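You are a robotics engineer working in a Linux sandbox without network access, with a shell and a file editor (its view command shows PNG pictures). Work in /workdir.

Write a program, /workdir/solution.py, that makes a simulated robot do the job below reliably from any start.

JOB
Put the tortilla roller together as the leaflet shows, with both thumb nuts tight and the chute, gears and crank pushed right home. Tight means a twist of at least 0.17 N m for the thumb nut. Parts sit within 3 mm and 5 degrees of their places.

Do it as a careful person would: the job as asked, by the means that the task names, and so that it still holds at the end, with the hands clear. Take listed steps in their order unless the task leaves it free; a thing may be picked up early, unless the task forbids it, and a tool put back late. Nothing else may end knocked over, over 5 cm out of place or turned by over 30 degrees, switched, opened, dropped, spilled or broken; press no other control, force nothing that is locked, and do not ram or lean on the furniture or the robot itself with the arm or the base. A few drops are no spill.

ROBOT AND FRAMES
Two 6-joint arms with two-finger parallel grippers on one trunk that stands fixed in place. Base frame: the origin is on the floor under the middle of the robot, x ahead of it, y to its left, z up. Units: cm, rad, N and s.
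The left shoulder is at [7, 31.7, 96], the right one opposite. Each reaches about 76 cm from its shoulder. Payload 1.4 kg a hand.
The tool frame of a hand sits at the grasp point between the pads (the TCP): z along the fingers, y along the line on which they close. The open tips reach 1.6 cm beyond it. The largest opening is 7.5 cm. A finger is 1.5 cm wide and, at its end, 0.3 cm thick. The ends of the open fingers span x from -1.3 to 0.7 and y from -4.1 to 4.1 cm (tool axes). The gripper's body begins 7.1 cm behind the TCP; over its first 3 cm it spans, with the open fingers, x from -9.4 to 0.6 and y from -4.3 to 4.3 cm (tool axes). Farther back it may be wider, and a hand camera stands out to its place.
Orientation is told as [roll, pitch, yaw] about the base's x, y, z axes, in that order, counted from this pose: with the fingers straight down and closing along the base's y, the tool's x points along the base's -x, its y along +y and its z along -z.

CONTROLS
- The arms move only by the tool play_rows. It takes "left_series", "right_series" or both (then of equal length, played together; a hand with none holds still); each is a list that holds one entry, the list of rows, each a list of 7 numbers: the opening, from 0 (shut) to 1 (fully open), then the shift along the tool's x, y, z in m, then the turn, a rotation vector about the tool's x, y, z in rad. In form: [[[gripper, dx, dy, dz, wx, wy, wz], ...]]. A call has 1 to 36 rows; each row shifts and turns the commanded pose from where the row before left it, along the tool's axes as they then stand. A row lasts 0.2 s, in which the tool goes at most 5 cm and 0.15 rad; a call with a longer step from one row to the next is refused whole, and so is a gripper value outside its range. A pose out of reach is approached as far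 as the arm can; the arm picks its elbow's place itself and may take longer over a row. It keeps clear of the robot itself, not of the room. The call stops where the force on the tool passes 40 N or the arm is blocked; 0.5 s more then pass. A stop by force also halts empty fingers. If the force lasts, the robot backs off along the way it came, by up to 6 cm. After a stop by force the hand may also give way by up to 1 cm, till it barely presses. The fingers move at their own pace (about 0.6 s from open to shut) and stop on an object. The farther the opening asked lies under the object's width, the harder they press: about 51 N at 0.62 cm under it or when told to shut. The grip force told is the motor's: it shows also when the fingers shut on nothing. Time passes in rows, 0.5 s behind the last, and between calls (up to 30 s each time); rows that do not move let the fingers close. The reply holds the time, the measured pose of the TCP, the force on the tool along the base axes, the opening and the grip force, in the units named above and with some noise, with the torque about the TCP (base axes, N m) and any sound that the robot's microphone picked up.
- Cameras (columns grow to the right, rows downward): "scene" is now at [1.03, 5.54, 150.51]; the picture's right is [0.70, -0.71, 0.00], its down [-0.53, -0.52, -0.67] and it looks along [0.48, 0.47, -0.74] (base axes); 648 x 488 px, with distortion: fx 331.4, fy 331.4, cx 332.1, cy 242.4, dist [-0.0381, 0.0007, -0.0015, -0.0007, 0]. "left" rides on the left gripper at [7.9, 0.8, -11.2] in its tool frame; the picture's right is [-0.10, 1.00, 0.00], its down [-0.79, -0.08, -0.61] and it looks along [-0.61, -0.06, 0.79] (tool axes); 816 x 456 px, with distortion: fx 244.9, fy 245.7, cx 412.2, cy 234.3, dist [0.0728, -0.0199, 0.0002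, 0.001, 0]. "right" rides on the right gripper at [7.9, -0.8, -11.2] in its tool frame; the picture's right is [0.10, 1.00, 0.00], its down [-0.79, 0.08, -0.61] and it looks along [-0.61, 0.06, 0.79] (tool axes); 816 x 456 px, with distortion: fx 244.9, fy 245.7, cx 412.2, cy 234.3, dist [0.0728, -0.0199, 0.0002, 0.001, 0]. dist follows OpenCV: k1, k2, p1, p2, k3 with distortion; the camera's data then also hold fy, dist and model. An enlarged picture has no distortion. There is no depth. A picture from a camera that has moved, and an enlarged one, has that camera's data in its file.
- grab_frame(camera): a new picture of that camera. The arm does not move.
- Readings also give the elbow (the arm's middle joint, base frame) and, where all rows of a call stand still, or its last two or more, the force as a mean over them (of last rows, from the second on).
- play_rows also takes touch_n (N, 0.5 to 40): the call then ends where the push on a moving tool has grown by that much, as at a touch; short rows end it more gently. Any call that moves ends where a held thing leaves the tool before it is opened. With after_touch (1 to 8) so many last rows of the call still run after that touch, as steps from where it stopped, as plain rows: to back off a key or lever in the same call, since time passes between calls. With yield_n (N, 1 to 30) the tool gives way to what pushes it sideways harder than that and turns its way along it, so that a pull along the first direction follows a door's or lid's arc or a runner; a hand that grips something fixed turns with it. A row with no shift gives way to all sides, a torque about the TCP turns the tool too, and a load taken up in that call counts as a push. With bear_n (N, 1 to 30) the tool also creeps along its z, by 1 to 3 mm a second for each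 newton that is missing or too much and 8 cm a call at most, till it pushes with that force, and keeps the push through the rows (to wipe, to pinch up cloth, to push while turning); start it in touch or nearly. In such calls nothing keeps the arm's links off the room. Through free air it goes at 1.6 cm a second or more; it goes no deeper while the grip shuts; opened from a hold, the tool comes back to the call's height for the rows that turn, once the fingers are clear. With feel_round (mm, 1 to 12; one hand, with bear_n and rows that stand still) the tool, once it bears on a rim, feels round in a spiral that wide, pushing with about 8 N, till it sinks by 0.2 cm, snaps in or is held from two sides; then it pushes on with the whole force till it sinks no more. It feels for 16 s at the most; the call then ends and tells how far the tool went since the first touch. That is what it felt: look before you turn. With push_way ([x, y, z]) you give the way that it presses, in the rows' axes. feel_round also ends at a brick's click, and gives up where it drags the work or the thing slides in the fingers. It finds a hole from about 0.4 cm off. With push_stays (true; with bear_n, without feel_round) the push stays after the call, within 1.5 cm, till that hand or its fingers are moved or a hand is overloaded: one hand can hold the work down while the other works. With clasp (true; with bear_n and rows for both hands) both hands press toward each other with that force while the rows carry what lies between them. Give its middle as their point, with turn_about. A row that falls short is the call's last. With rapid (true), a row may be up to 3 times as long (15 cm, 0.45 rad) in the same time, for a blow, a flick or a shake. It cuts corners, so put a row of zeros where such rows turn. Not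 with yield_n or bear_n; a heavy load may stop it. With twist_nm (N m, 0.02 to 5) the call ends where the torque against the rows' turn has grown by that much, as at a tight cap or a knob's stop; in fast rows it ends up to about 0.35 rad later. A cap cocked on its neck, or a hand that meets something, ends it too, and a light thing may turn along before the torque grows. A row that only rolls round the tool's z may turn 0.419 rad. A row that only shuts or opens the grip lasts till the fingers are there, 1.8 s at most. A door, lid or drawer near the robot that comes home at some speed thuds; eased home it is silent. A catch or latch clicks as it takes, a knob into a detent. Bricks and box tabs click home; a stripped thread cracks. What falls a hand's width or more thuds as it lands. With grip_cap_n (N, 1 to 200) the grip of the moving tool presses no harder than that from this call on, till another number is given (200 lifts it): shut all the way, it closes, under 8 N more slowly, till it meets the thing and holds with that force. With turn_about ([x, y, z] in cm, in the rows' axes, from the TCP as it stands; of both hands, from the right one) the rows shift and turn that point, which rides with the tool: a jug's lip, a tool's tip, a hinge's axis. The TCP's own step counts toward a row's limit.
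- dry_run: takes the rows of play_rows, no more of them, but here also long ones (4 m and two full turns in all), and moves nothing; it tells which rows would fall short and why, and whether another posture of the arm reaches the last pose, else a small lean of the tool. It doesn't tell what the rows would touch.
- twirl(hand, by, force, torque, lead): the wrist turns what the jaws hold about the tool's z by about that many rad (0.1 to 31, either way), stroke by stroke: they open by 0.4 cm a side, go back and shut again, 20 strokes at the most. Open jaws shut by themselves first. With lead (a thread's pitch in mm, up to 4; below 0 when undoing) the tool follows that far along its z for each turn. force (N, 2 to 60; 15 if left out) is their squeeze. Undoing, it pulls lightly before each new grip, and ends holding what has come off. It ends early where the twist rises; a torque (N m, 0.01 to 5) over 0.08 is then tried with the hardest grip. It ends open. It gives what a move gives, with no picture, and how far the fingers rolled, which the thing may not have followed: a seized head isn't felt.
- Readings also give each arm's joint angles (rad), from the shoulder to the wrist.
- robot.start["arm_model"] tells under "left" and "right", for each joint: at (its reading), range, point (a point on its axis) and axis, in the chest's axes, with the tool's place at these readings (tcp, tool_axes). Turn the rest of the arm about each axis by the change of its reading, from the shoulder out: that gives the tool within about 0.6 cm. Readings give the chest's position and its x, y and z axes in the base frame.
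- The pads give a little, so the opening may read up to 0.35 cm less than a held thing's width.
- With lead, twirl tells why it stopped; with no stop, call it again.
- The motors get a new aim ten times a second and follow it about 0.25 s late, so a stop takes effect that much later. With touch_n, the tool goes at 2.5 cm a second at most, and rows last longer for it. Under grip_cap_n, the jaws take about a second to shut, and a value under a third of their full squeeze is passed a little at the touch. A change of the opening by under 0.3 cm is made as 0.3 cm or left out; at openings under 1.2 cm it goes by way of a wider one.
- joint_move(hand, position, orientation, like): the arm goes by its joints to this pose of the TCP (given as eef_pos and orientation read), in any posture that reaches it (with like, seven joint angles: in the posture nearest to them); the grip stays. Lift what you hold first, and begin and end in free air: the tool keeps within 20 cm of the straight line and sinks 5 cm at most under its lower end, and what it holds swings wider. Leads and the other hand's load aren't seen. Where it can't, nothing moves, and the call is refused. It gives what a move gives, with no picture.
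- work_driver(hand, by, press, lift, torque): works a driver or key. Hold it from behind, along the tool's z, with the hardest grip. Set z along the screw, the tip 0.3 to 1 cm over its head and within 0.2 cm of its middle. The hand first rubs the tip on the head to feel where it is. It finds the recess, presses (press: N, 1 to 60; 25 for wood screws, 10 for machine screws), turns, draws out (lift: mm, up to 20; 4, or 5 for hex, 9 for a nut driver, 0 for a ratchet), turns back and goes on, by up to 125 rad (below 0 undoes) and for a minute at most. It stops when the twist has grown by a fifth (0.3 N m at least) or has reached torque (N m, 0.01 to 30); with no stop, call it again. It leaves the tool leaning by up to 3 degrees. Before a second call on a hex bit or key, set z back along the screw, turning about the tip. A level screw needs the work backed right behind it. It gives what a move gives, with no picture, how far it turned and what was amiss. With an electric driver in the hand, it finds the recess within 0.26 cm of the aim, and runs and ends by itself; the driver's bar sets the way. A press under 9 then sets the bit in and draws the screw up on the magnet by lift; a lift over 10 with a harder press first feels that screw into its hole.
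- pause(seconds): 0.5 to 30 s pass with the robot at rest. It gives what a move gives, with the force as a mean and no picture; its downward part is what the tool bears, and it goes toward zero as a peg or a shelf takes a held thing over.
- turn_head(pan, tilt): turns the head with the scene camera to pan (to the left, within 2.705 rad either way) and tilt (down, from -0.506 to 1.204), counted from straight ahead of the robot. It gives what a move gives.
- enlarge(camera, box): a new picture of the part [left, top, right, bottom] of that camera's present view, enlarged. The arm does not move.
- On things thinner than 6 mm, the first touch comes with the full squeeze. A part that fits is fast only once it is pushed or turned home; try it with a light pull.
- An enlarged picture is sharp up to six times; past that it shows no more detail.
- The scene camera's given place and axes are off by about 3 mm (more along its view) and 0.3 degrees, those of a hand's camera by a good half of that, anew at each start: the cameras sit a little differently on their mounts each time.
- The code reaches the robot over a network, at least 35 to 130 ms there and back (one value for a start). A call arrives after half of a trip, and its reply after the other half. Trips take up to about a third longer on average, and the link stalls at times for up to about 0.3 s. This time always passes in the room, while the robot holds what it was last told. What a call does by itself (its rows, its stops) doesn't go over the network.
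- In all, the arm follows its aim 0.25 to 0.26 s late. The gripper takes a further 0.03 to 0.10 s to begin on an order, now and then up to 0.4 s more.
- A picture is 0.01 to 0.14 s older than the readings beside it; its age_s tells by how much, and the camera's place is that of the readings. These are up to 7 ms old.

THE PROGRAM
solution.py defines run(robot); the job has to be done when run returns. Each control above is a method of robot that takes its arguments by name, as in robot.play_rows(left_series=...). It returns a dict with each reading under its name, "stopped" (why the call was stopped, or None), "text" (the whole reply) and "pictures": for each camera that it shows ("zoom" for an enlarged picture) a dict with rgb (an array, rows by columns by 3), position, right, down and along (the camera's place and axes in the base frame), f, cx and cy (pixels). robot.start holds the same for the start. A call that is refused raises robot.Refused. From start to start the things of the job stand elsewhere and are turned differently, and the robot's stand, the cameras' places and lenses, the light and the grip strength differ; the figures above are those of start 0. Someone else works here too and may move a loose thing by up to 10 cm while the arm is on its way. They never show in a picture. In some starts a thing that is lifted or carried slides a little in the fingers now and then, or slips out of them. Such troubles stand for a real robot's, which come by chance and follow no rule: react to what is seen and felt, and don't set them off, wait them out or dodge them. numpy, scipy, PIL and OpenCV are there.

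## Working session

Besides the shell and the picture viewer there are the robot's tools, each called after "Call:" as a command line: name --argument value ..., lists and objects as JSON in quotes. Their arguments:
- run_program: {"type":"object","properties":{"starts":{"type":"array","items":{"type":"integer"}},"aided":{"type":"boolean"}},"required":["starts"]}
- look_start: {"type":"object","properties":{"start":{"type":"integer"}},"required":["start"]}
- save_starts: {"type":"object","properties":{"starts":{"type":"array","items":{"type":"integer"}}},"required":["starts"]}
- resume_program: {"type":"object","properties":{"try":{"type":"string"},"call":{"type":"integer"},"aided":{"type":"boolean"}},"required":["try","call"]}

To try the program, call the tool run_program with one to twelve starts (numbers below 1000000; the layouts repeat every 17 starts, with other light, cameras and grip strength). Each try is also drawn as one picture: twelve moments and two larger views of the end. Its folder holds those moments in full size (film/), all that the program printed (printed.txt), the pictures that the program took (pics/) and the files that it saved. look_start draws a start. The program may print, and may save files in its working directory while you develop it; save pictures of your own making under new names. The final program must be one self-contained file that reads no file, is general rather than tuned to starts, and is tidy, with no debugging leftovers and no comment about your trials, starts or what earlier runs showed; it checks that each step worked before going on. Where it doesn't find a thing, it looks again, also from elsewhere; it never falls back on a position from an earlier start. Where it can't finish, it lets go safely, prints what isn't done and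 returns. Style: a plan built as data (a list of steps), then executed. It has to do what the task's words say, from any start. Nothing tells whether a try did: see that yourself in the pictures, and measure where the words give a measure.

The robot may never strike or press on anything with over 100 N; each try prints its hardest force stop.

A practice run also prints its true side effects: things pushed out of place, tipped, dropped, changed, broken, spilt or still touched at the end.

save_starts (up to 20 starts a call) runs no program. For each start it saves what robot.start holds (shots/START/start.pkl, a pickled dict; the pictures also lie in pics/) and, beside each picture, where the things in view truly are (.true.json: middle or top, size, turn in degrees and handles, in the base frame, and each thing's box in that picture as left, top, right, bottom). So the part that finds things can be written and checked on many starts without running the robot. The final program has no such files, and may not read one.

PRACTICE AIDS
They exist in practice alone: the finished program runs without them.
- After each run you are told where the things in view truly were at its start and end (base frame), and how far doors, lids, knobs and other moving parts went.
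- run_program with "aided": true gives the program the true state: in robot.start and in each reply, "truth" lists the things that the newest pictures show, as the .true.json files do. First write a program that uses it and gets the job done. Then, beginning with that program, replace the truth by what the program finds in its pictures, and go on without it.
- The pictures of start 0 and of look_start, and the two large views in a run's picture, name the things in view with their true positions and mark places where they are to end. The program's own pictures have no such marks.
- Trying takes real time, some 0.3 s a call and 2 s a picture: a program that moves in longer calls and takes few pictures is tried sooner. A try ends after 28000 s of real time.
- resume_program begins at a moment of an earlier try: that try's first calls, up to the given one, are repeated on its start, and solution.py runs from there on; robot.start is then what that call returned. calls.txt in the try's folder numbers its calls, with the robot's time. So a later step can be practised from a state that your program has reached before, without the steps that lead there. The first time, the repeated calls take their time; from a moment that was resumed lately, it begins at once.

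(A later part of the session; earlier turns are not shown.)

```bash
cd /workdir; cat src/f_room.py src/g_plan.py
```

```text
# ---------------------------------------------------------------- the room, and ways through it

class Trouble(Exception):
    """Something went otherwise than planned."""


class Part:
    def __init__(self, kind, pose=None):
        self.kind, self.pose, self.slot = kind, pose, None
        self.tumbled, self.missed_at, self.poor_holds = False, [], []

    @property
    def solids(self):
        return placed(self.kind.solids, self.pose)

    @property
    def centre(self):
        return moved(self.pose, self.kind.middle)

    def corners(self, border=0.0):
        return moved(self.pose, corners(self.kind.shape.low - border, self.kind.shape.high + border))


ROBOT_SOLIDS = [box((-20, -41, 0), (16, 41, 89)), rod(8, 89, 160, (-1, 0))]
WORKTOP = [box((-60, -26, -5), (60, 60, -0.3)), box((-80, -80, -74), (-46.4, 60, 120)), box((54, -60, -74), (90, 60, 18))]
BACKDROP = [box((-32, 0, 0), (32, 20, 32), shift(0, 14, 0) @ turn(X, -20 * DEG))]


class Room:
    """Where the frame, the parts and the arms are; `hands` are the arms that are ready for work."""

    def __init__(self, link):
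        self.link, self.head, self.arms = link, Head(link), [Arm(link, name) for name in SIDES]
        self.frame, self.board, self.leaflet = None, Part(BOARD), Part(LEAFLET)
        self.parts = [self.leaflet, self.board, *map(Part, (CHUTE, HOPPER, PLAIN, FORMING, CRANK, BAR, BAR, GEAR, GEAR, NUT, NUT))]
        self.hands, self.carry, self.done = [], None, set()

    def part_in(self, slot):
        return next((part for part in self.parts if part.slot == slot.name), None)

    def ground(self, point):
        on_board = self.board.pose is not None and (np.abs(moved(inverse(self.board.pose), point))[:2] < BOARD.shape.high[:2]).all()
        return TABLE + BOARD_TOP * on_board

    def obstacles(self, arm, without=(), more=()):
        solids = ROBOT_SOLIDS + list(more)
        if self.frame is not None:
            solids = solids + placed(WORKTOP + FRAME_SOLIDS + BACKDROP * (self.leaflet.pose is None), self.frame)
        solids = solids + [solid for part in self.parts if part.pose is not None and part not in without for solid in part.solids]
        return Obstacles(solids + [solid for other in self.arms if arm not in (None, other) for solid in other.solids()])

    def sights(self, without=()):
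        return [(part.kind.shape, part.pose) for part in self.parts if part.pose is not None and part not in without]

    def arm_balls(self):
        balls = [arm.silhouette(arm.angles, arm.opening) for arm in self.arms]
        return np.vstack([centres for centres, _ in balls]), np.concatenate([radii for _, radii in balls]) + 0.25

    def scene(self, points, without=(), least=0.17):
        """A scene picture of these points that knows what stands in the way."""
        view = self.head.look(points, least)
        view.blocked_by, view.balls = self.sights(without), self.arm_balls()
        return view


def clearance(arm, angles, opening, obstacles, load=None, far=2.0):
    """The least gap between the obstacles and the arm with its load (points in the tool's axes), for a stack of angles."""
    centres, radii = arm.balls(angles, opening)
    least = np.minimum(*((obstacles.distance(centres[..., some, :], far + radii[some].max()) - radii[some]).min(-1)
                         for some in (radii < 1.4, radii >= 1.4)))
    if load is not None:
        tools = links(arm.side, angles)[-1]
        points = load @ np.swapaxes(tools[..., :3, :3], -1, -2) + tools[..., None, :3, 3]
        least = np.minimum(least, obstacles.distance(points, far).min(-1))
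    return least


def raised(arm, angles, up, back):
    """Joint angles with the hand higher and nearer, and leaning forward as far as the wrist needs it."""
    outward = np.array([np.cos(angles[0]), np.sin(angles[0]), 0])
    pose = shift(*(up * Z - back * outward)) @ links(arm.side, angles)[-1]
    options = angles_for(arm.side, np.array([turn(np.cross(outward, Z), lean, pose[:3, 3]) @ pose for lean in np.arange(12) * 0.08]))
    return list(options[arm.slack(options) > 0.04][:1])


def route(arm, start, end, opening, obstacles, load=None, gap_wanted=1.8):
    """A short list of joint angles from start to end with free straight ways between them, or None."""
    ends = np.array([start, end])
    room_at_ends = np.minimum(clearance(arm, ends, opening, obstacles, load), gap_wanted)
    centres_at_ends = arm.balls(ends, opening)[0]

    def free(a, b):
        angles = np.linspace(a, b, int(norm((b - a) * JOINT_LEVERS) / 1.2) + 3)
        away = np.linalg.norm(arm.balls(angles, opening)[0][:, None, 0] - centres_at_ends[:, 0], axis=2)
        needed = np.minimum((room_at_ends - 0.1 - 0.3 * np.abs(room_at_ends) + 0.15 * away).min(1), gap_wanted)
        return (clearance(arm, angles, opening, obstacles, load) >= needed).all()

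    nodes = [start, end]
    for angles in (start, end, (start + end) / 2):
        for up, back in ((2, 0), (5, 0), (9, 0), (14, 0), (20, 4), (2, 5), (8, 7), (14, 12), (24, 15)):
            nodes += raised(arm, angles, up, back)
    chance = np.random.default_rng(0)
    for _ in range(3):
        nodes = nodes[:2] + [q for q in nodes[2:] if arm.slack(q) > 0.04 and free(q, q)]
        lengths = np.linalg.norm((np.array(nodes)[:, None] - np.array(nodes)) * JOINT_LEVERS, axis=2) + 3
        proven = np.zeros(lengths.shape, bool)
        for _ in range(150):
            before = dijkstra(lengths, indices=1, return_predecessors=True)[1]
            if before[0] < 0:
                break
            way = [0]
            while way[-1] != 1:
                way.append(before[way[-1]])
            for a, b in zip(way, way[1:]):
                if not proven[a, b] and not free(nodes[a], nodes[b]):
                    lengths[a, b] = lengths[b, a] = np.inf
                    break
                proven[a, b] = proven[b, a] = True
            else:
                return [nodes[k] for k in way]
        nodes += [q + chance.normal(size=6) * [0.25, 0.2, 0.25, 0.3, 0.4, 0.6] for q in nodes[:30]]
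    return None


# ---------------------------------------------------------------- choosing an arm and a hold

HOVER, REACH_IN, LET_GO = 4.0, 1.2, 0.7
DETOUR = 7
DOWNWARD = np.diag([-1.0, 1, -1])
RESTING_SPOTS = [(x, y) for x in range(-39, 40, 3) for y in range(-20, 8, 3)]


class Entry:
    """A way to put a part in or down: its poses from where it hovers to where it is let go, and its price."""

    def __init__(self, poses, cost=0.0, final=True):
        self.poses, self.cost, self.final = np.array(poses), cost, final


# An arm's grip on a part, told for the turn `same` that leaves the part as it is. A hold that is too skewed to
# carry the part comes with the poses through which to drag it.
Hold = collections.namedtuple('Hold', 'cost arm same grip width drag', defaults=[None])


def strain(arm, tools):
    """Joint angles for tool poses (moments last), and a price that rises near the joints' limits."""
    angles = angles_for(arm.side, tools)
    slack = arm.slack(angles).min(-1)
    return angles, np.where((slack > 0.05) & (tools[..., -1, 2, 2] < 0.1), 0.12 / np.maximum(slack, 0.05), np.inf)


def squeeze(gaps):
    return np.where(gaps > 0.04, 0.25 / (np.maximum(gaps, 0) + 0.12), np.inf)


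def approach(tools):
    return np.stack([tools, tools @ shift(z=-1.5), tools @ shift(z=-HOVER), shift(z=1.5) @ tools], -3)


def pick_gaps(room, arm, part, pose, angles, widths):
    """How closely the hand passes all things on these approaches to the part at this pose."""
    floor = box((-15, -15, -2), (15, 15, 0), shift(*pose[:2, 3], moved(pose, part.kind.skin)[:, 2].min()))
    obstacles = room.obstacles(None, [part], placed(part.kind.solids, pose) + [floor])
    return clearance(arm, angles[:, :3], widths[:, None] + REACH_IN, obstacles).min(1) if len(angles) else np.zeros(0)


def pick_costs(room, arm, part, pose, roughly=False):
    """The price of each of the kind's grips (columns) on the part at this pose, for each of its like turns (rows)."""
    kind = part.kind
    tools = (pose @ kind.alike)[:, None] @ kind.grips
    angles, costs = strain(arm, tools[:, :, None] if roughly else approach(tools))
    if not roughly:
        reached = np.isfinite(costs)
        costs[reached] += squeeze(pick_gaps(room, arm, part, pose, angles[reached], np.broadcast_to(kind.widths, costs.shape)[reached]))
    return costs + kind.costs


def entry_costs(room, arm, part, entry, turns, grips_, widths, roughly=False):
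    """The price of the entry for each grip (columns), with the part turned in each of these ways (rows)."""
    tools = np.moveaxis((entry.poses[:, None] @ turns)[:, :, None] @ grips_, 0, 2)
    leaving = tools[:, :, -1:] @ np.array([shift(z=z) for z in (0, -1.5, -3)])
    angles, costs = strain(arm, np.concatenate([tools, leaving], 2))
    openings = np.broadcast_to(widths[:, None] + LET_GO * (np.arange(angles.shape[2]) >= len(entry.poses)), angles.shape[:3])
    if np.isfinite(costs).any() and not roughly:
        obstacles = room.obstacles(None, [part])
        for moments, weight in ((slice(-3, -2), 1), (slice(None), 0.5)):
            left = np.isfinite(costs)
            if left.any():
                costs[left] += weight * squeeze(clearance(arm, angles[left][:, moments], openings[left][:, moments], obstacles).min(1))
    return costs + entry.cost


class Planner:
    """Finds the cheapest way to bring a part to one of its entries: at once, or by way of a free place on the table."""

    def __init__(self, room, part, entries=(), keep_free=()):
        self.room, self.part, self.kind, self.entries, self.keep_free = room, part, part.kind, entries, keep_free
        self.endings = {}

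    def ending(self, arm):
        """What the cheapest entry costs with each grip."""
        if arm not in self.endings:
            kind, costs = self.kind, np.full(len(self.kind.grips), np.inf)
            for entry in self.entries:
                costs = np.minimum(costs, entry_costs(self.room, arm, self.part, entry, kind.alike, kind.grips, kind.widths).min(0))
            self.endings[arm] = costs
        return self.endings[arm]

    def onward(self, pose, roughly):
        """What it costs to bring the part in from this pose; failing that, to lift and turn it; failing that, to drag it on."""
        goals = np.array([entry.poses[-1] for entry in self.entries] or [pose])[:, None] @ self.kind.alike
        further = 2 * DETOUR + 2 * np.linalg.norm((goals - pose)[..., :3, :3], axis=(2, 3)).min()
        lifted = min((pick_costs(self.room, arm, self.part, pose, roughly) + np.minimum(self.ending(arm), further)).min()
                     for arm in self.room.hands)
        return min(lifted, 5 * DETOUR + 0.5 * min(norm(pose[:2, 3] - (6, 30 * arm.side)) for arm in self.room.hands))

    def gaps(self, poses):
        """How far the part stays from all that stands on the table, at these poses."""
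        points = self.kind.skin[::2] @ np.swapaxes(poses[..., :3, :3], -1, -2) + poses[..., None, :3, 3]
        points[..., 2] = np.maximum(points[..., 2], TABLE + 0.9)
        return self.room.obstacles(None, [self.part], self.keep_free).distance(points, 2.0).min(-1)

    def resting_places(self):
        """Entries that set the part down somewhere free; a gear that is set on its teeth might roll, and costs more."""
        rests = self.kind.rests
        if self.kind is GEAR:
            stances = [M @ rests[1] for M in spins(Z, 12)[:3]] + [M @ rests[0] @ spin for M in spins(Z, 8)[:4] for spin in spins(X, 28)[:6:2]]
        else:
            stances = [M @ rest for M in spins(Z, 1 if self.kind is NUT else 12) for rest in rests[:2 if self.kind is CRANK else 1]]
        poses = np.array([self.room.frame @ shift(*spot) @ stance for spot in RESTING_SPOTS for stance in stances])
        gaps = self.gaps(poses)
        prices = 2 / np.maximum(gaps, 0.1) - 1 + 4 * ((self.kind is GEAR) & (np.abs(poses[:, 2, 0]) < 0.5))
        some = np.random.default_rng(0).permutation(np.flatnonzero(gaps > 0.7))[:700]
        return [Entry([shift(z=3) @ poses[k], poses[k]], prices[k], False) for k in some]

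    def drags(self):
        """Entries that move the part a little way, barely lifted."""
        pose, lift, steps = self.part.pose, shift(z=0.4), np.arange(-12, 13, 2)
        drop = TABLE - moved(pose, self.kind.skin)[:, 2].min()
        ends = np.array([shift(x, y, drop) @ turn(Z, yaw * DEG, self.part.centre) @ pose for x in steps for y in steps for yaw in range(-30, 31, 15)])
        ends = ends[(self.gaps(ends) > 0.7) & ((inverse(self.room.frame) @ ends)[:, 1, 3] > -20)]
        ways = np.array([[lift @ between(pose, shift(z=max(-drop, 0)) @ end, share) for share in np.linspace(0, 1, 7)] + [end] for end in ends])
        ways = ways[self.gaps(ways[:, :-1]).min(1) > min(0.5, self.gaps(lift @ pose) - 0.1)] if len(ways) else ways
        return [Entry(way, 0.1 * norm(gap(pose, way[-1]) * [1, 1, 1, 10, 10, 10]), False) for way in ways]

    def best_detour(self, arm, entries, turns, grips_, widths, costs):
        """The cheapest of these entries for grips with these prices, counting what follows: (price, entry, turn, grip)."""
        rough = [(entry_costs(self.room, arm, self.part, entry, turns, grips_, widths, True) + costs).min() for entry in entries]
        rough = [price + self.onward(entry.poses[-1], True) if np.isfinite(price) else price for price, entry in zip(rough, entries)]
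        best = (np.inf, None, None, None)
        for k in np.argsort(rough)[:400]:
            if rough[k] + 2.5 >= best[0]:
                break
            prices = entry_costs(self.room, arm, self.part, entries[k], turns, grips_, widths) + costs
            if np.isfinite(prices.min()) and (price := prices.min() + self.onward(entries[k].poses[-1], False)) < best[0]:
                best = (price, entries[k], *np.unravel_index(prices.argmin(), prices.shape))
        return best

    def dislike(self, tools, near):
        """A price for tool poses that are turned otherwise than `near`, or are like holds that have failed."""
        prices = 0 if near is None else 8 * np.linalg.norm((tools - near)[..., :3, :3], axis=(-2, -1))
        return prices + sum(4 * np.exp(-np.linalg.norm((tools - poor) * [1.5, 1.5, 1.5, 0.3], axis=(-2, -1))) for poor in self.part.poor_holds)

    def skewed_grips(self, arm, near):
        """Searches round the usual grips for pinches that fit where those don't: their tool poses, widths and prices."""
        kind, chance, tip = self.kind, np.random.default_rng(0), 1.1
        seeds = ((self.part.pose @ kind.alike)[:, None] @ kind.grips).reshape(-1, 4, 4)
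        which, skews = chance.integers(len(seeds), size=30000), chance.normal(size=(30000, 3)) * 0.35
        for spread in (0.15, 0.1, 0.05, 0.03, 0.02):
            usual, tools = seeds[which], seeds[which]
            tools[:, :3, :3] = Rotation.from_rotvec(skews).as_matrix() @ usual[:, :3, :3]
            tools[:, :3, 3] += tip * (usual - tools)[:, :3, 2]
            skew = np.arccos(np.clip((usual[:, :3, 1] * tools[:, :3, 1]).sum(1), 0.5, 1))
            widths = (kind.widths[which % len(kind.grips)] + tip * np.sin(skew)) / np.cos(skew)
            angles, prices = strain(arm, approach(tools))
            prices += 4 * skew ** 2 + 12 * (tools - usual)[:, 2, 1] ** 2 + self.dislike(tools, near)
            prices[(skew > 0.85) | (widths + REACH_IN > WIDEST)] = np.inf
            reached = np.isfinite(prices)
            gaps = pick_gaps(self.room, arm, self.part, self.part.pose, angles[reached], widths[reached])
            prices[reached] += np.where(gaps > 0.04, 2 * squeeze(gaps), 100 - 20 * gaps)
            best = np.argsort(prices)[:40]
            skews = np.repeat(skews[best], 60, axis=0) + chance.normal(size=(2400, 3)) * spread
            which = np.repeat(which[best], 60)
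        best = best[prices[best] < 100]
        return tools[best], widths[best], prices[best]

    def hold(self, arms, near=None):
        """The cheapest hold on the lying part, or None; with `near`, one that is turned much like this tool pose."""
        kind, pose, picks, holds = self.kind, self.part.pose, {}, []
        if self.entries and not any(np.isfinite(self.ending(arm)).any() for arm in self.room.hands):
            raise Trouble(f'no hand can put the {kind.name} in its place')
        for arm in arms:
            picks[arm] = pick_costs(self.room, arm, self.part, pose) + self.dislike((pose @ kind.alike)[:, None] @ kind.grips, near)
            costs = picks[arm] + self.ending(arm)
            same, which = np.unravel_index(costs.argmin(), costs.shape)
            holds.append(Hold(costs.min(), arm, kind.alike[same], kind.grips[which], kind.widths[which]))
        for arm, costs in picks.items():
            if costs.min() + DETOUR + 4 < min(hold.cost for hold in holds):
                some = np.argsort(costs, axis=None)[:min(np.isfinite(costs).sum(), 60)]
                same, which = np.unravel_index(some, costs.shape)
                price, _, _, k = self.best_detour(arm, self.resting_places(), kind.alike, kind.alike[same] @ kind.grips[which],
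                                                  kind.widths[which], costs.flat[some])
                if k is not None:
                    holds.append(Hold(price + DETOUR, arm, kind.alike[same[k]], kind.grips[which[k]], kind.widths[which[k]]))
        for arm in arms if np.isinf(min(hold.cost for hold in holds)) else ():
            tools, widths, costs = self.skewed_grips(arm, near)
            if len(tools):
                price, entry, _, k = self.best_detour(arm, self.drags(), np.eye(4)[None], inverse(pose) @ tools, widths, costs)
                if k is not None:
                    holds.append(Hold(price + DETOUR, arm, np.eye(4), inverse(pose) @ tools[k], widths[k], entry.poses))
        return min((hold for hold in holds if np.isfinite(hold.cost)), key=lambda hold: hold.cost, default=None)

    def entry(self, carry, rest_first=False):
        """The cheapest entry for the part as it truly lies in the hand."""
        grip, width, turns = inverse(carry.held)[None], np.array([carry.width]), self.kind.alike
        price, entry, same = np.inf, None, None
        if not rest_first:
            prices = np.array([entry_costs(self.room, carry.arm, self.part, one, turns, grip, width)[:, 0] for one in self.entries])
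            k, same = np.unravel_index(prices.argmin(), prices.shape)
            price, entry = prices.min(), self.entries[k]
        if price > DETOUR + 4:
            detour = self.best_detour(carry.arm, self.resting_places(), turns, grip, width, 0)
            if detour[0] + DETOUR < price:
                price, entry, same = detour[:3]
        if np.isinf(price):
            raise Trouble(f'the {self.kind.name} can be brought nowhere with this grip')
        return Entry(entry.poses @ turns[same], entry.cost, entry.final)


def viewpoints(room, arm, target, distances, gap_wanted):
    """Joint angles from which the hand's camera sees the target just past the fingers, and where the camera then is."""
    bearing = np.arctan2(target[1] - 30 * arm.side, target[0] - 6)
    turns = np.array([(bearing + swing, -lean, roll) for swing in np.arange(-3, 4) * 0.4 for lean in np.arange(0, 1.5, 0.2)
                      for roll in np.arange(-4, 5) * 0.4])
    axes = Rotation.from_euler('ZYZ', turns).as_matrix() @ DOWNWARD
    tools = np.tile(np.eye(4), (len(distances), len(axes), 1, 1))
    tools[..., :3, :3] = axes
    for k, distance in enumerate(distances):
        tools[k, :, :3, 3] = target - axes @ (arm.mount[:3, 3] + distance * np.array([-0.33, 0, 0.944]))
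    angles = angles_for(arm.side, tools.reshape(-1, 4, 4))
    angles = angles[arm.slack(angles) > 0.15]
    angles = angles[clearance(arm, angles, WIDEST, room.obstacles(arm), far=gap_wanted + 1) > gap_wanted] if len(angles) else angles
    return angles, (links(arm.side, angles)[-1] @ arm.mount)[:, :3, 3]
```

```bash
cd /workdir; cat src/i_hands.py
```

```text
# ---------------------------------------------------------------- handling parts

FRAME_BOX = corners((-9, -8, 3), (9, 8, 14))
FIT_FLOOR = np.diag(np.array([0.012] * 3 + [0.0006] * 3) ** 2)
# Where to offer a part, time after time: along the line in which its place is least sure, across that, and how twisted.
OFFERS = [(0, 0, 0), (0.16, 0, 0), (-0.16, 0, 0), (0.08, 0.14, 0.08), (0.08, -0.14, -0.08), (0.3, 0, 0), (0, 0, -0.08), (0, 0, 0.08),
          (-0.08, 0.14, 0), (-0.08, -0.14, 0), (0.24, 0.14, 0), (0.24, -0.14, 0), (-0.3, 0, 0)]


def travel(room, arm, end, pace=3.5):
    """Takes the arm round everything to these joint angles, with the part that it holds."""
    carry = room.carry if room.carry and room.carry.arm is arm else None
    load = carry and moved(carry.held, carry.part.kind.skin)
    way = route(arm, arm.angles, end, max(arm.opening, arm.asked), room.obstacles(arm, [carry and carry.part]), load)
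    if way is None:
        raise Trouble(f'the {arm.name} arm finds no free way')
    stopped = arm.follow(way, pace)
    if stopped:
        raise Trouble(f'the {arm.name} arm was stopped: {stopped}')


def park(room, but=None):
    for arm in room.arms:
        if arm is not but and norm(arm.angles - arm.home) > 0.1:
            travel(room, arm, arm.home)


def go_to(room, arm, tool):
    park(room, arm)
    travel(room, arm, angles_for(arm.side, tool))


def sight(room, arm, points=None, without=(), more=()):
    """Looks at the frame, and so learns where the hand truly is. Returns the view, or None if the frame isn't made out."""
    view = arm.look(moved(room.frame, FRAME_BOX) if points is None else points)
    view.blocked_by += room.sights(without) + list(more)
    pivot = moved(room.frame, (0, 0, 8))
    fit = Fit(FRAME, room.frame, [view], 1.5 * arm.doubt(pivot), pivot=pivot, most=1200)
    if fit.match < 0.5 or fit.count < 120:
        return None
    arm.learn(room.frame @ inverse(fit.pose) @ arm.pose, fit.spread + FIT_FLOOR, pivot)
    view.pose, view.blocked_by = arm.pose @ arm.mount, [(hand_shape(arm.opening), arm.pose)]
    return view


def close_up(room, arm, points, without):
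    view = arm.look(points)
    view.blocked_by += room.sights([room.board, *without]) + [(FRAME, room.frame)]
    return view


def tools_at(point, azimuths, leans, rolls, contact):
    """Tool poses that put the contact (tool axes) on the point, leaning from straight down toward each azimuth."""
    turns = np.array([(azimuth, -lean, roll) for azimuth in azimuths for lean in leans for roll in rolls])
    tools = np.tile(np.eye(4), (len(turns), 1, 1))
    tools[:, :3, :3] = Rotation.from_euler('ZYZ', turns).as_matrix() @ DOWNWARD
    tools[:, :3, 3] = point - tools[:, :3, :3] @ contact
    return tools


def effort(arm, angles):
    return np.linalg.norm((angles - arm.angles) * JOINT_LEVERS, axis=1) / 60 + 0.1 / arm.slack(angles)


def calibrate(room, arm):
    """Shows the frame to the hand's camera in a few unlike postures; tells whether it was made out in enough of them."""
    arm.check_mount()
    tried, seen = [], 0
    for _ in range(8):
        options = viewpoints(room, arm, moved(room.frame, (0, 0, 7)), (28, 34) if seen else (32, 40), 4 if seen else 6)[0]
        if not len(options) or seen == 4:
            break
        price = effort(arm, options)
        for angles in tried:
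            price += 4 * np.exp(-np.linalg.norm((options - angles) * [2, 2, 2, 1.5, 1.5, 0.8], axis=1))
        travel(room, arm, options[np.argmin(price)])
        tried.append(arm.angles)
        seen += sight(room, arm) is not None
    return seen >= 3


def calibrate_arms(room):
    for arm in room.arms:
        park(room, arm)
        if arm not in room.hands and calibrate(room, arm):
            room.hands.append(arm)
    if not room.hands:
        raise Trouble('neither hand makes out the frame')


def look_from(room, target, price_of, distances=(18, 22), arms=None):
    """Takes a hand's camera to where it sees the target freely, from a direction with a low price. Returns the arm."""
    obstacles, offers = room.obstacles(None), []
    for arm in arms or room.hands:
        angles, eyes = viewpoints(room, arm, target, distances, 2.5)
        if len(angles):
            ways = (eyes - target) / np.linalg.norm(eyes - target, axis=1, keepdims=True)
            gaps = obstacles.distance(target + ways[:, None] * np.arange(3, 16.0)[:, None], 1.0).min(1)
            prices = effort(arm, angles) + price_of(ways) + 5 * (1 - np.maximum(gaps, 0))
            offers.append((prices.min(), arm, angles[prices.argmin()]))
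    if not offers:
        raise Trouble('no hand can look there')
    _, arm, angles = min(offers, key=lambda offer: offer[0])
    park(room, arm)
    arm.asked = WIDEST
    travel(room, arm, angles)
    return arm


def best_of(fits):
    return max(fits, key=lambda fit: fit.match)


def phases(kind):
    """The turns from which to fit a part with teeth or ridges."""
    pitch = {GEAR: TOOTH, NUT: RIDGE}.get(kind)
    return [turn(kind.axle, share * pitch) for share in (0, -1 / 3, 1 / 3)] if pitch else [np.eye(4)]


def fit_lying(kind, pose, view, shifts, yaw, most=700):
    """Fits a part that lies on a level surface. A gear is fitted by its patch of colour first, then by its teeth."""
    def doubt(shifts, yaw):
        free = leeway(pose, shifts, (0.005, 0.005, yaw))
        return free if kind.axle is None else np.column_stack([free, np.append(np.zeros(3), pose[:3, :3] @ kind.axle * 0.05)])

    if kind is GEAR and shifts[0] > 0.2:
        patches = view.stencil('gold', 0.7 * view.focal[0] / moved(inverse(view.pose), pose[:3, 3])[2])
        pose = Fit(GEAR_BLANK, pose, [patches], leeway(pose, shifts, (0.005, 0.005, yaw)), most=280).pose
        shifts, yaw = np.minimum(shifts, 0.15), min(yaw, 0.05)
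    return best_of(Fit(kind.shape, pose @ phase, [view], doubt(shifts, yaw), most=most) for phase in phases(kind))


def end_match(kind, pose, view):
    """How well the two tips of a roller show where they would be with it lying this way round."""
    lengthwise, scores = unit(np.subtract(*view.project(moved(pose, (X, -X))))), []
    for spin in np.arange(12) * np.pi / 24:
        outline = Outline(kind.shape, pose @ turn(X, spin), view, 2500)
        x = outline.points[:, 0]
        tips = ((x < kind.shape.low[0] + 0.15) | (x > kind.shape.high[0] - 0.15)) & (np.abs(outline.across @ lengthwise) > 0.6)
        scores.append(outline.support()[tips].sum() / (tips.sum() + 3) if tips.any() else 0)
    return np.mean(np.sort(scores)[-4:])


def right_way_round(kind, pose, view, margin=0.0):
    other = turn(Z, np.pi, pose[:3, 3]) @ pose
    return other if end_match(kind, other, view) > end_match(kind, pose, view) + margin else pose


def refit(room, arm, part, shifts=(0.5, 0.5, 0.35), yaw=0.06):
    """Looks at a lying part from the hand and corrects its pose. Returns the view."""
    kind, view = part.kind, close_up(room, arm, part.corners(1.0 + shifts[0]), [part])
    fit = fit_lying(kind, part.pose, view, shifts, yaw)
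    if fit.match < 0.65 or fit.weakest < 0.45:
        wider = fit_lying(kind, part.pose, view, (1.2, 1.2, 0.3), 0.15)
        fit = wider if wider.match > fit.match + 0.05 else fit
    if fit.match < 0.5 and part.tumbled:
        spot = shift(*part.centre[:2], room.ground(part.centre))
        other = best_of(fit_lying(kind, spot @ pose, view, (0.8, 0.8, 0.15), 0.1, 280) for pose in lying(kind, kind.rests))
        fit = other if other.match > 0.6 else fit
    if fit.match < 0.5 or fit.weakest < 0.3 or fit.count < 60:
        part.tumbled = True
        part.missed_at.append(part.centre)
        raise Trouble(f'the {kind.name} is not where it was')
    part.pose = fit.pose
    return view


class Carry:
    """A part in a hand; `held` is its pose in the tool's axes."""

    def __init__(self, room, part, hold):
        self.room, self.part, self.arm, self.width = room, part, hold.arm, hold.width
        self.held, self.match = inverse(hold.grip), 0.7

    @property
    def pose(self):
        return self.arm.pose @ self.held

    def tool_for(self, pose):
        return pose @ inverse(self.held)

    def gripping(self):
        return max(self.width - 0.6, 0.1) < self.arm.opening < self.width + 0.5

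    def block(self, view):
        view.blocked_by = view.blocked_by[:1] + self.room.sights([self.part, self.room.board]) + [(FRAME, self.room.frame)]
        return view

    def made_out(self):
        """Looks closely at how the part lies in the hand, and tells whether it was found there."""
        kind, tool, best = self.part.kind, self.arm.pose, None
        self.part.pose = self.pose
        view = self.block(self.arm.look(self.part.corners(1.0)))
        for scale in (1, 3, 8):
            doubt = leeway(tool, np.array([0.15, 0.04, 0.15]) * scale, np.array([0.015, 0.04, 0.015]) * scale, tool)
            fit = Fit(kind.shape, self.pose, [view], doubt, pivot=moved(tool, (0, 0, 1)))
            if best is None or fit.match + fit.weakest > best.match + best.weakest + 0.08:
                best = fit
            if best.match > self.match - 0.07 and best.weakest > 0.45:
                break
        if best.match < 0.45 or best.weakest < 0.25 or best.count < 40:
            return False
        self.held, self.part.pose, self.match = inverse(tool) @ best.pose, best.pose, best.match
        return True

    def inspect(self):
        if not (self.gripping() and self.made_out()):
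            self.part.tumbled = True
            raise Trouble(f'the {self.part.kind.name} has slipped')

    def has_slid(self, view):
        """Whether a wider view shows the part elsewhere in the hand than it was."""
        tool = self.arm.pose
        doubt = np.hstack([leeway(tool, (0.1, 0.1, 0.01), 0, view.pose)[:, :3], leeway(tool, 0, (0.01, 0.03, 0.01), tool)[:, 3:]])
        fit = Fit(self.part.kind.shape, self.pose, [self.block(view)], doubt)
        change = doubt @ fit.state
        return fit.match < self.match - 0.1 or norm(change[:3]) > 0.06 or norm(change[3:]) * self.part.kind.size > 0.15

    def bring(self, pose):
        travel(self.room, self.arm, angles_for(self.arm.side, self.tool_for(pose)), 2.5)

    def watch(self):
        """Looks at the part with the scene camera, and so learns where the hand is."""
        view = self.room.scene(self.part.corners(1.0), [self.part])
        view.blocked_by.append((FRAME, self.room.frame))
        pivot = self.part.centre
        fit = Fit(self.part.kind.shape, self.pose, [view], 2 * self.arm.doubt(pivot), pivot=pivot)
        if fit.match < 0.55 or fit.count < 120:
            return False
        self.arm.learn(self.tool_for(fit.pose), fit.spread + 9 * FIT_FLOOR, pivot)
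        return True

    def measure(self):
        """Finds the part's pose from what the cameras see of it and of the frame."""
        self.part.pose = self.pose
        points = np.vstack([self.part.corners(0.5), moved(self.room.frame, FRAME_BOX)])
        view = sight(self.room, self.arm, points, [self.part], [(self.part.kind.shape, self.pose)])
        if view is None or not self.gripping() or self.has_slid(view):
            self.inspect()
        known = (self.part.kind.size > 12 and self.watch()) or view is not None
        self.part.pose = self.pose
        return known

    def align(self, pose, within):
        for _ in range(3):
            known = self.measure()
            miss = gap(self.pose, pose)
            if known and norm(miss[:3]) < within and norm(miss[3:]) * max(self.part.kind.size, 6) < 3 * within:
                return
            self.arm.glide(self.tool_for(pose))

    def offer(self, near, inside, unsure=None):
        """Offers the part to its opening, each time a little elsewhere, till it has gone in. Tells whether it has."""
        way = unit((inside - near)[:3, 3])
        sideways = unit(np.cross(way, (self.arm.pose @ self.arm.mount - self.pose)[:3, 3] if unsure is None else unsure))
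        across = np.array([np.cross(sideways, way), sideways])
        for *offset, twist in OFFERS:
            aside = nudge(np.append(offset @ across, way * twist * (self.part.kind in (GEAR, CRANK))), near[:3, 3])
            self.arm.play([self.tool_for(shift(*-way * back) @ aside @ near) for back in (0.5, 0.5, 0.25, 0.05)])
            self.measure()
            self.arm.play([self.tool_for(aside @ between(near, inside, share)) for share in (0, 0.05, 0.15, 0.3, 0.5, 0.75, 1)])
            self.measure()
            miss = gap(inside, self.pose)
            if miss[:3] @ way > -0.33 and norm(across @ miss[:3]) < 0.3 and norm(across @ miss[3:]) < 0.12:
                return True
            self.arm.glide(shift(*-way * (0.4 + norm((inside - near)[:3, 3]))) @ self.arm.pose)
        return False

    def lead(self, pose, touch=10):
        """Takes the part slowly to the pose, unless it meets something."""
        self.arm.glide(self.tool_for(pose), 0.4, touch_n=touch)

    def short_of(self, pose, way):
        return float((pose[:3, 3] - self.pose[:3, 3]) @ way)

    def let_go(self):
        self.part.pose, self.room.carry = self.pose, None
        self.arm.grip(self.width + LET_GO)
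        self.arm.glide(self.arm.pose @ shift(z=-3), 0.6)


def hover(room, planner):
    """Takes a hand over the lying part and makes sure of its place. Returns the hold to take."""
    part = planner.part
    for _ in range(3):
        hold, believed = planner.hold(room.hands), part.pose
        if hold is None:
            break
        arm, tool = hold.arm, believed @ hold.same @ hold.grip @ shift(z=-HOVER)
        wide = min(hold.width + 3, WIDEST)
        arm.asked = wide if clearance(arm, angles_for(arm.side, tool), wide, room.obstacles(None)) > 0.7 else hold.width + REACH_IN
        go_to(room, arm, tool)
        if norm(part.centre - room.frame[:3, 3]) < 22:
            sight(room, arm)
        view = refit(room, arm, part)
        if part.kind in (PLAIN, FORMING):
            part.pose = right_way_round(part.kind, part.pose, view, 0.1)
        hold = planner.hold([arm], arm.pose)
        if hold is not None and norm(gap(tool, part.pose @ hold.same @ hold.grip @ shift(z=-HOVER)) * [1, 1, 1, 5, 5, 5]) < 2.5:
            return hold
    raise Trouble(f'no hand can take the {part.kind.name}')


def pinch(room, part, hold):
    """Goes down from where the hand hovers, and shuts it on the part."""
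    arm, grip = hold.arm, hold.same @ hold.grip
    arm.asked = hold.width + REACH_IN
    arm.glide(part.pose @ grip @ shift(z=-2))
    refit(room, arm, part, (0.15, 0.15, 0.15), 0.02)
    tool = part.pose @ grip
    part.poor_holds.append(tool)
    if arm.play([tool @ shift(z=z) for z in (-1.8, -1.6, -1.2, -0.7, -0.25, 0)]) or arm.home_in(tool, 0.12, 1):
        arm.glide(tool @ shift(z=-HOVER))
        raise Trouble(f'the hand met something on its way to the {part.kind.name}')
    arm.grip(0)
    room.carry = Carry(room, part, hold)


def lift(carry):
    carry.arm.glide(shift(z=1.5) @ carry.arm.pose, 0.5)
    carry.inspect()
    carry.part.missed_at, carry.part.poor_holds = [], carry.part.poor_holds[:-1]


def drag(carry, poses):
    """Draws the part through these poses and leaves it there."""
    tools = [carry.tool_for(pose) for pose in poses]
    carry.arm.play([step for a, b in zip([carry.arm.pose, *tools], tools) for step in carry.arm.line(a, b, 0.7)])
    carry.let_go()
    carry.part.tumbled = True


def put_down(carry, entry):
    carry.bring(entry.poses[0])
    carry.part.tumbled |= not carry.made_out()
    carry.lead(entry.poses[-1], 12)
    carry.let_go()
    carry.part.pose = shift(z=TABLE - moved(entry.poses[-1], carry.part.kind.skin)[:, 2].min()) @ entry.poses[-1]
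```

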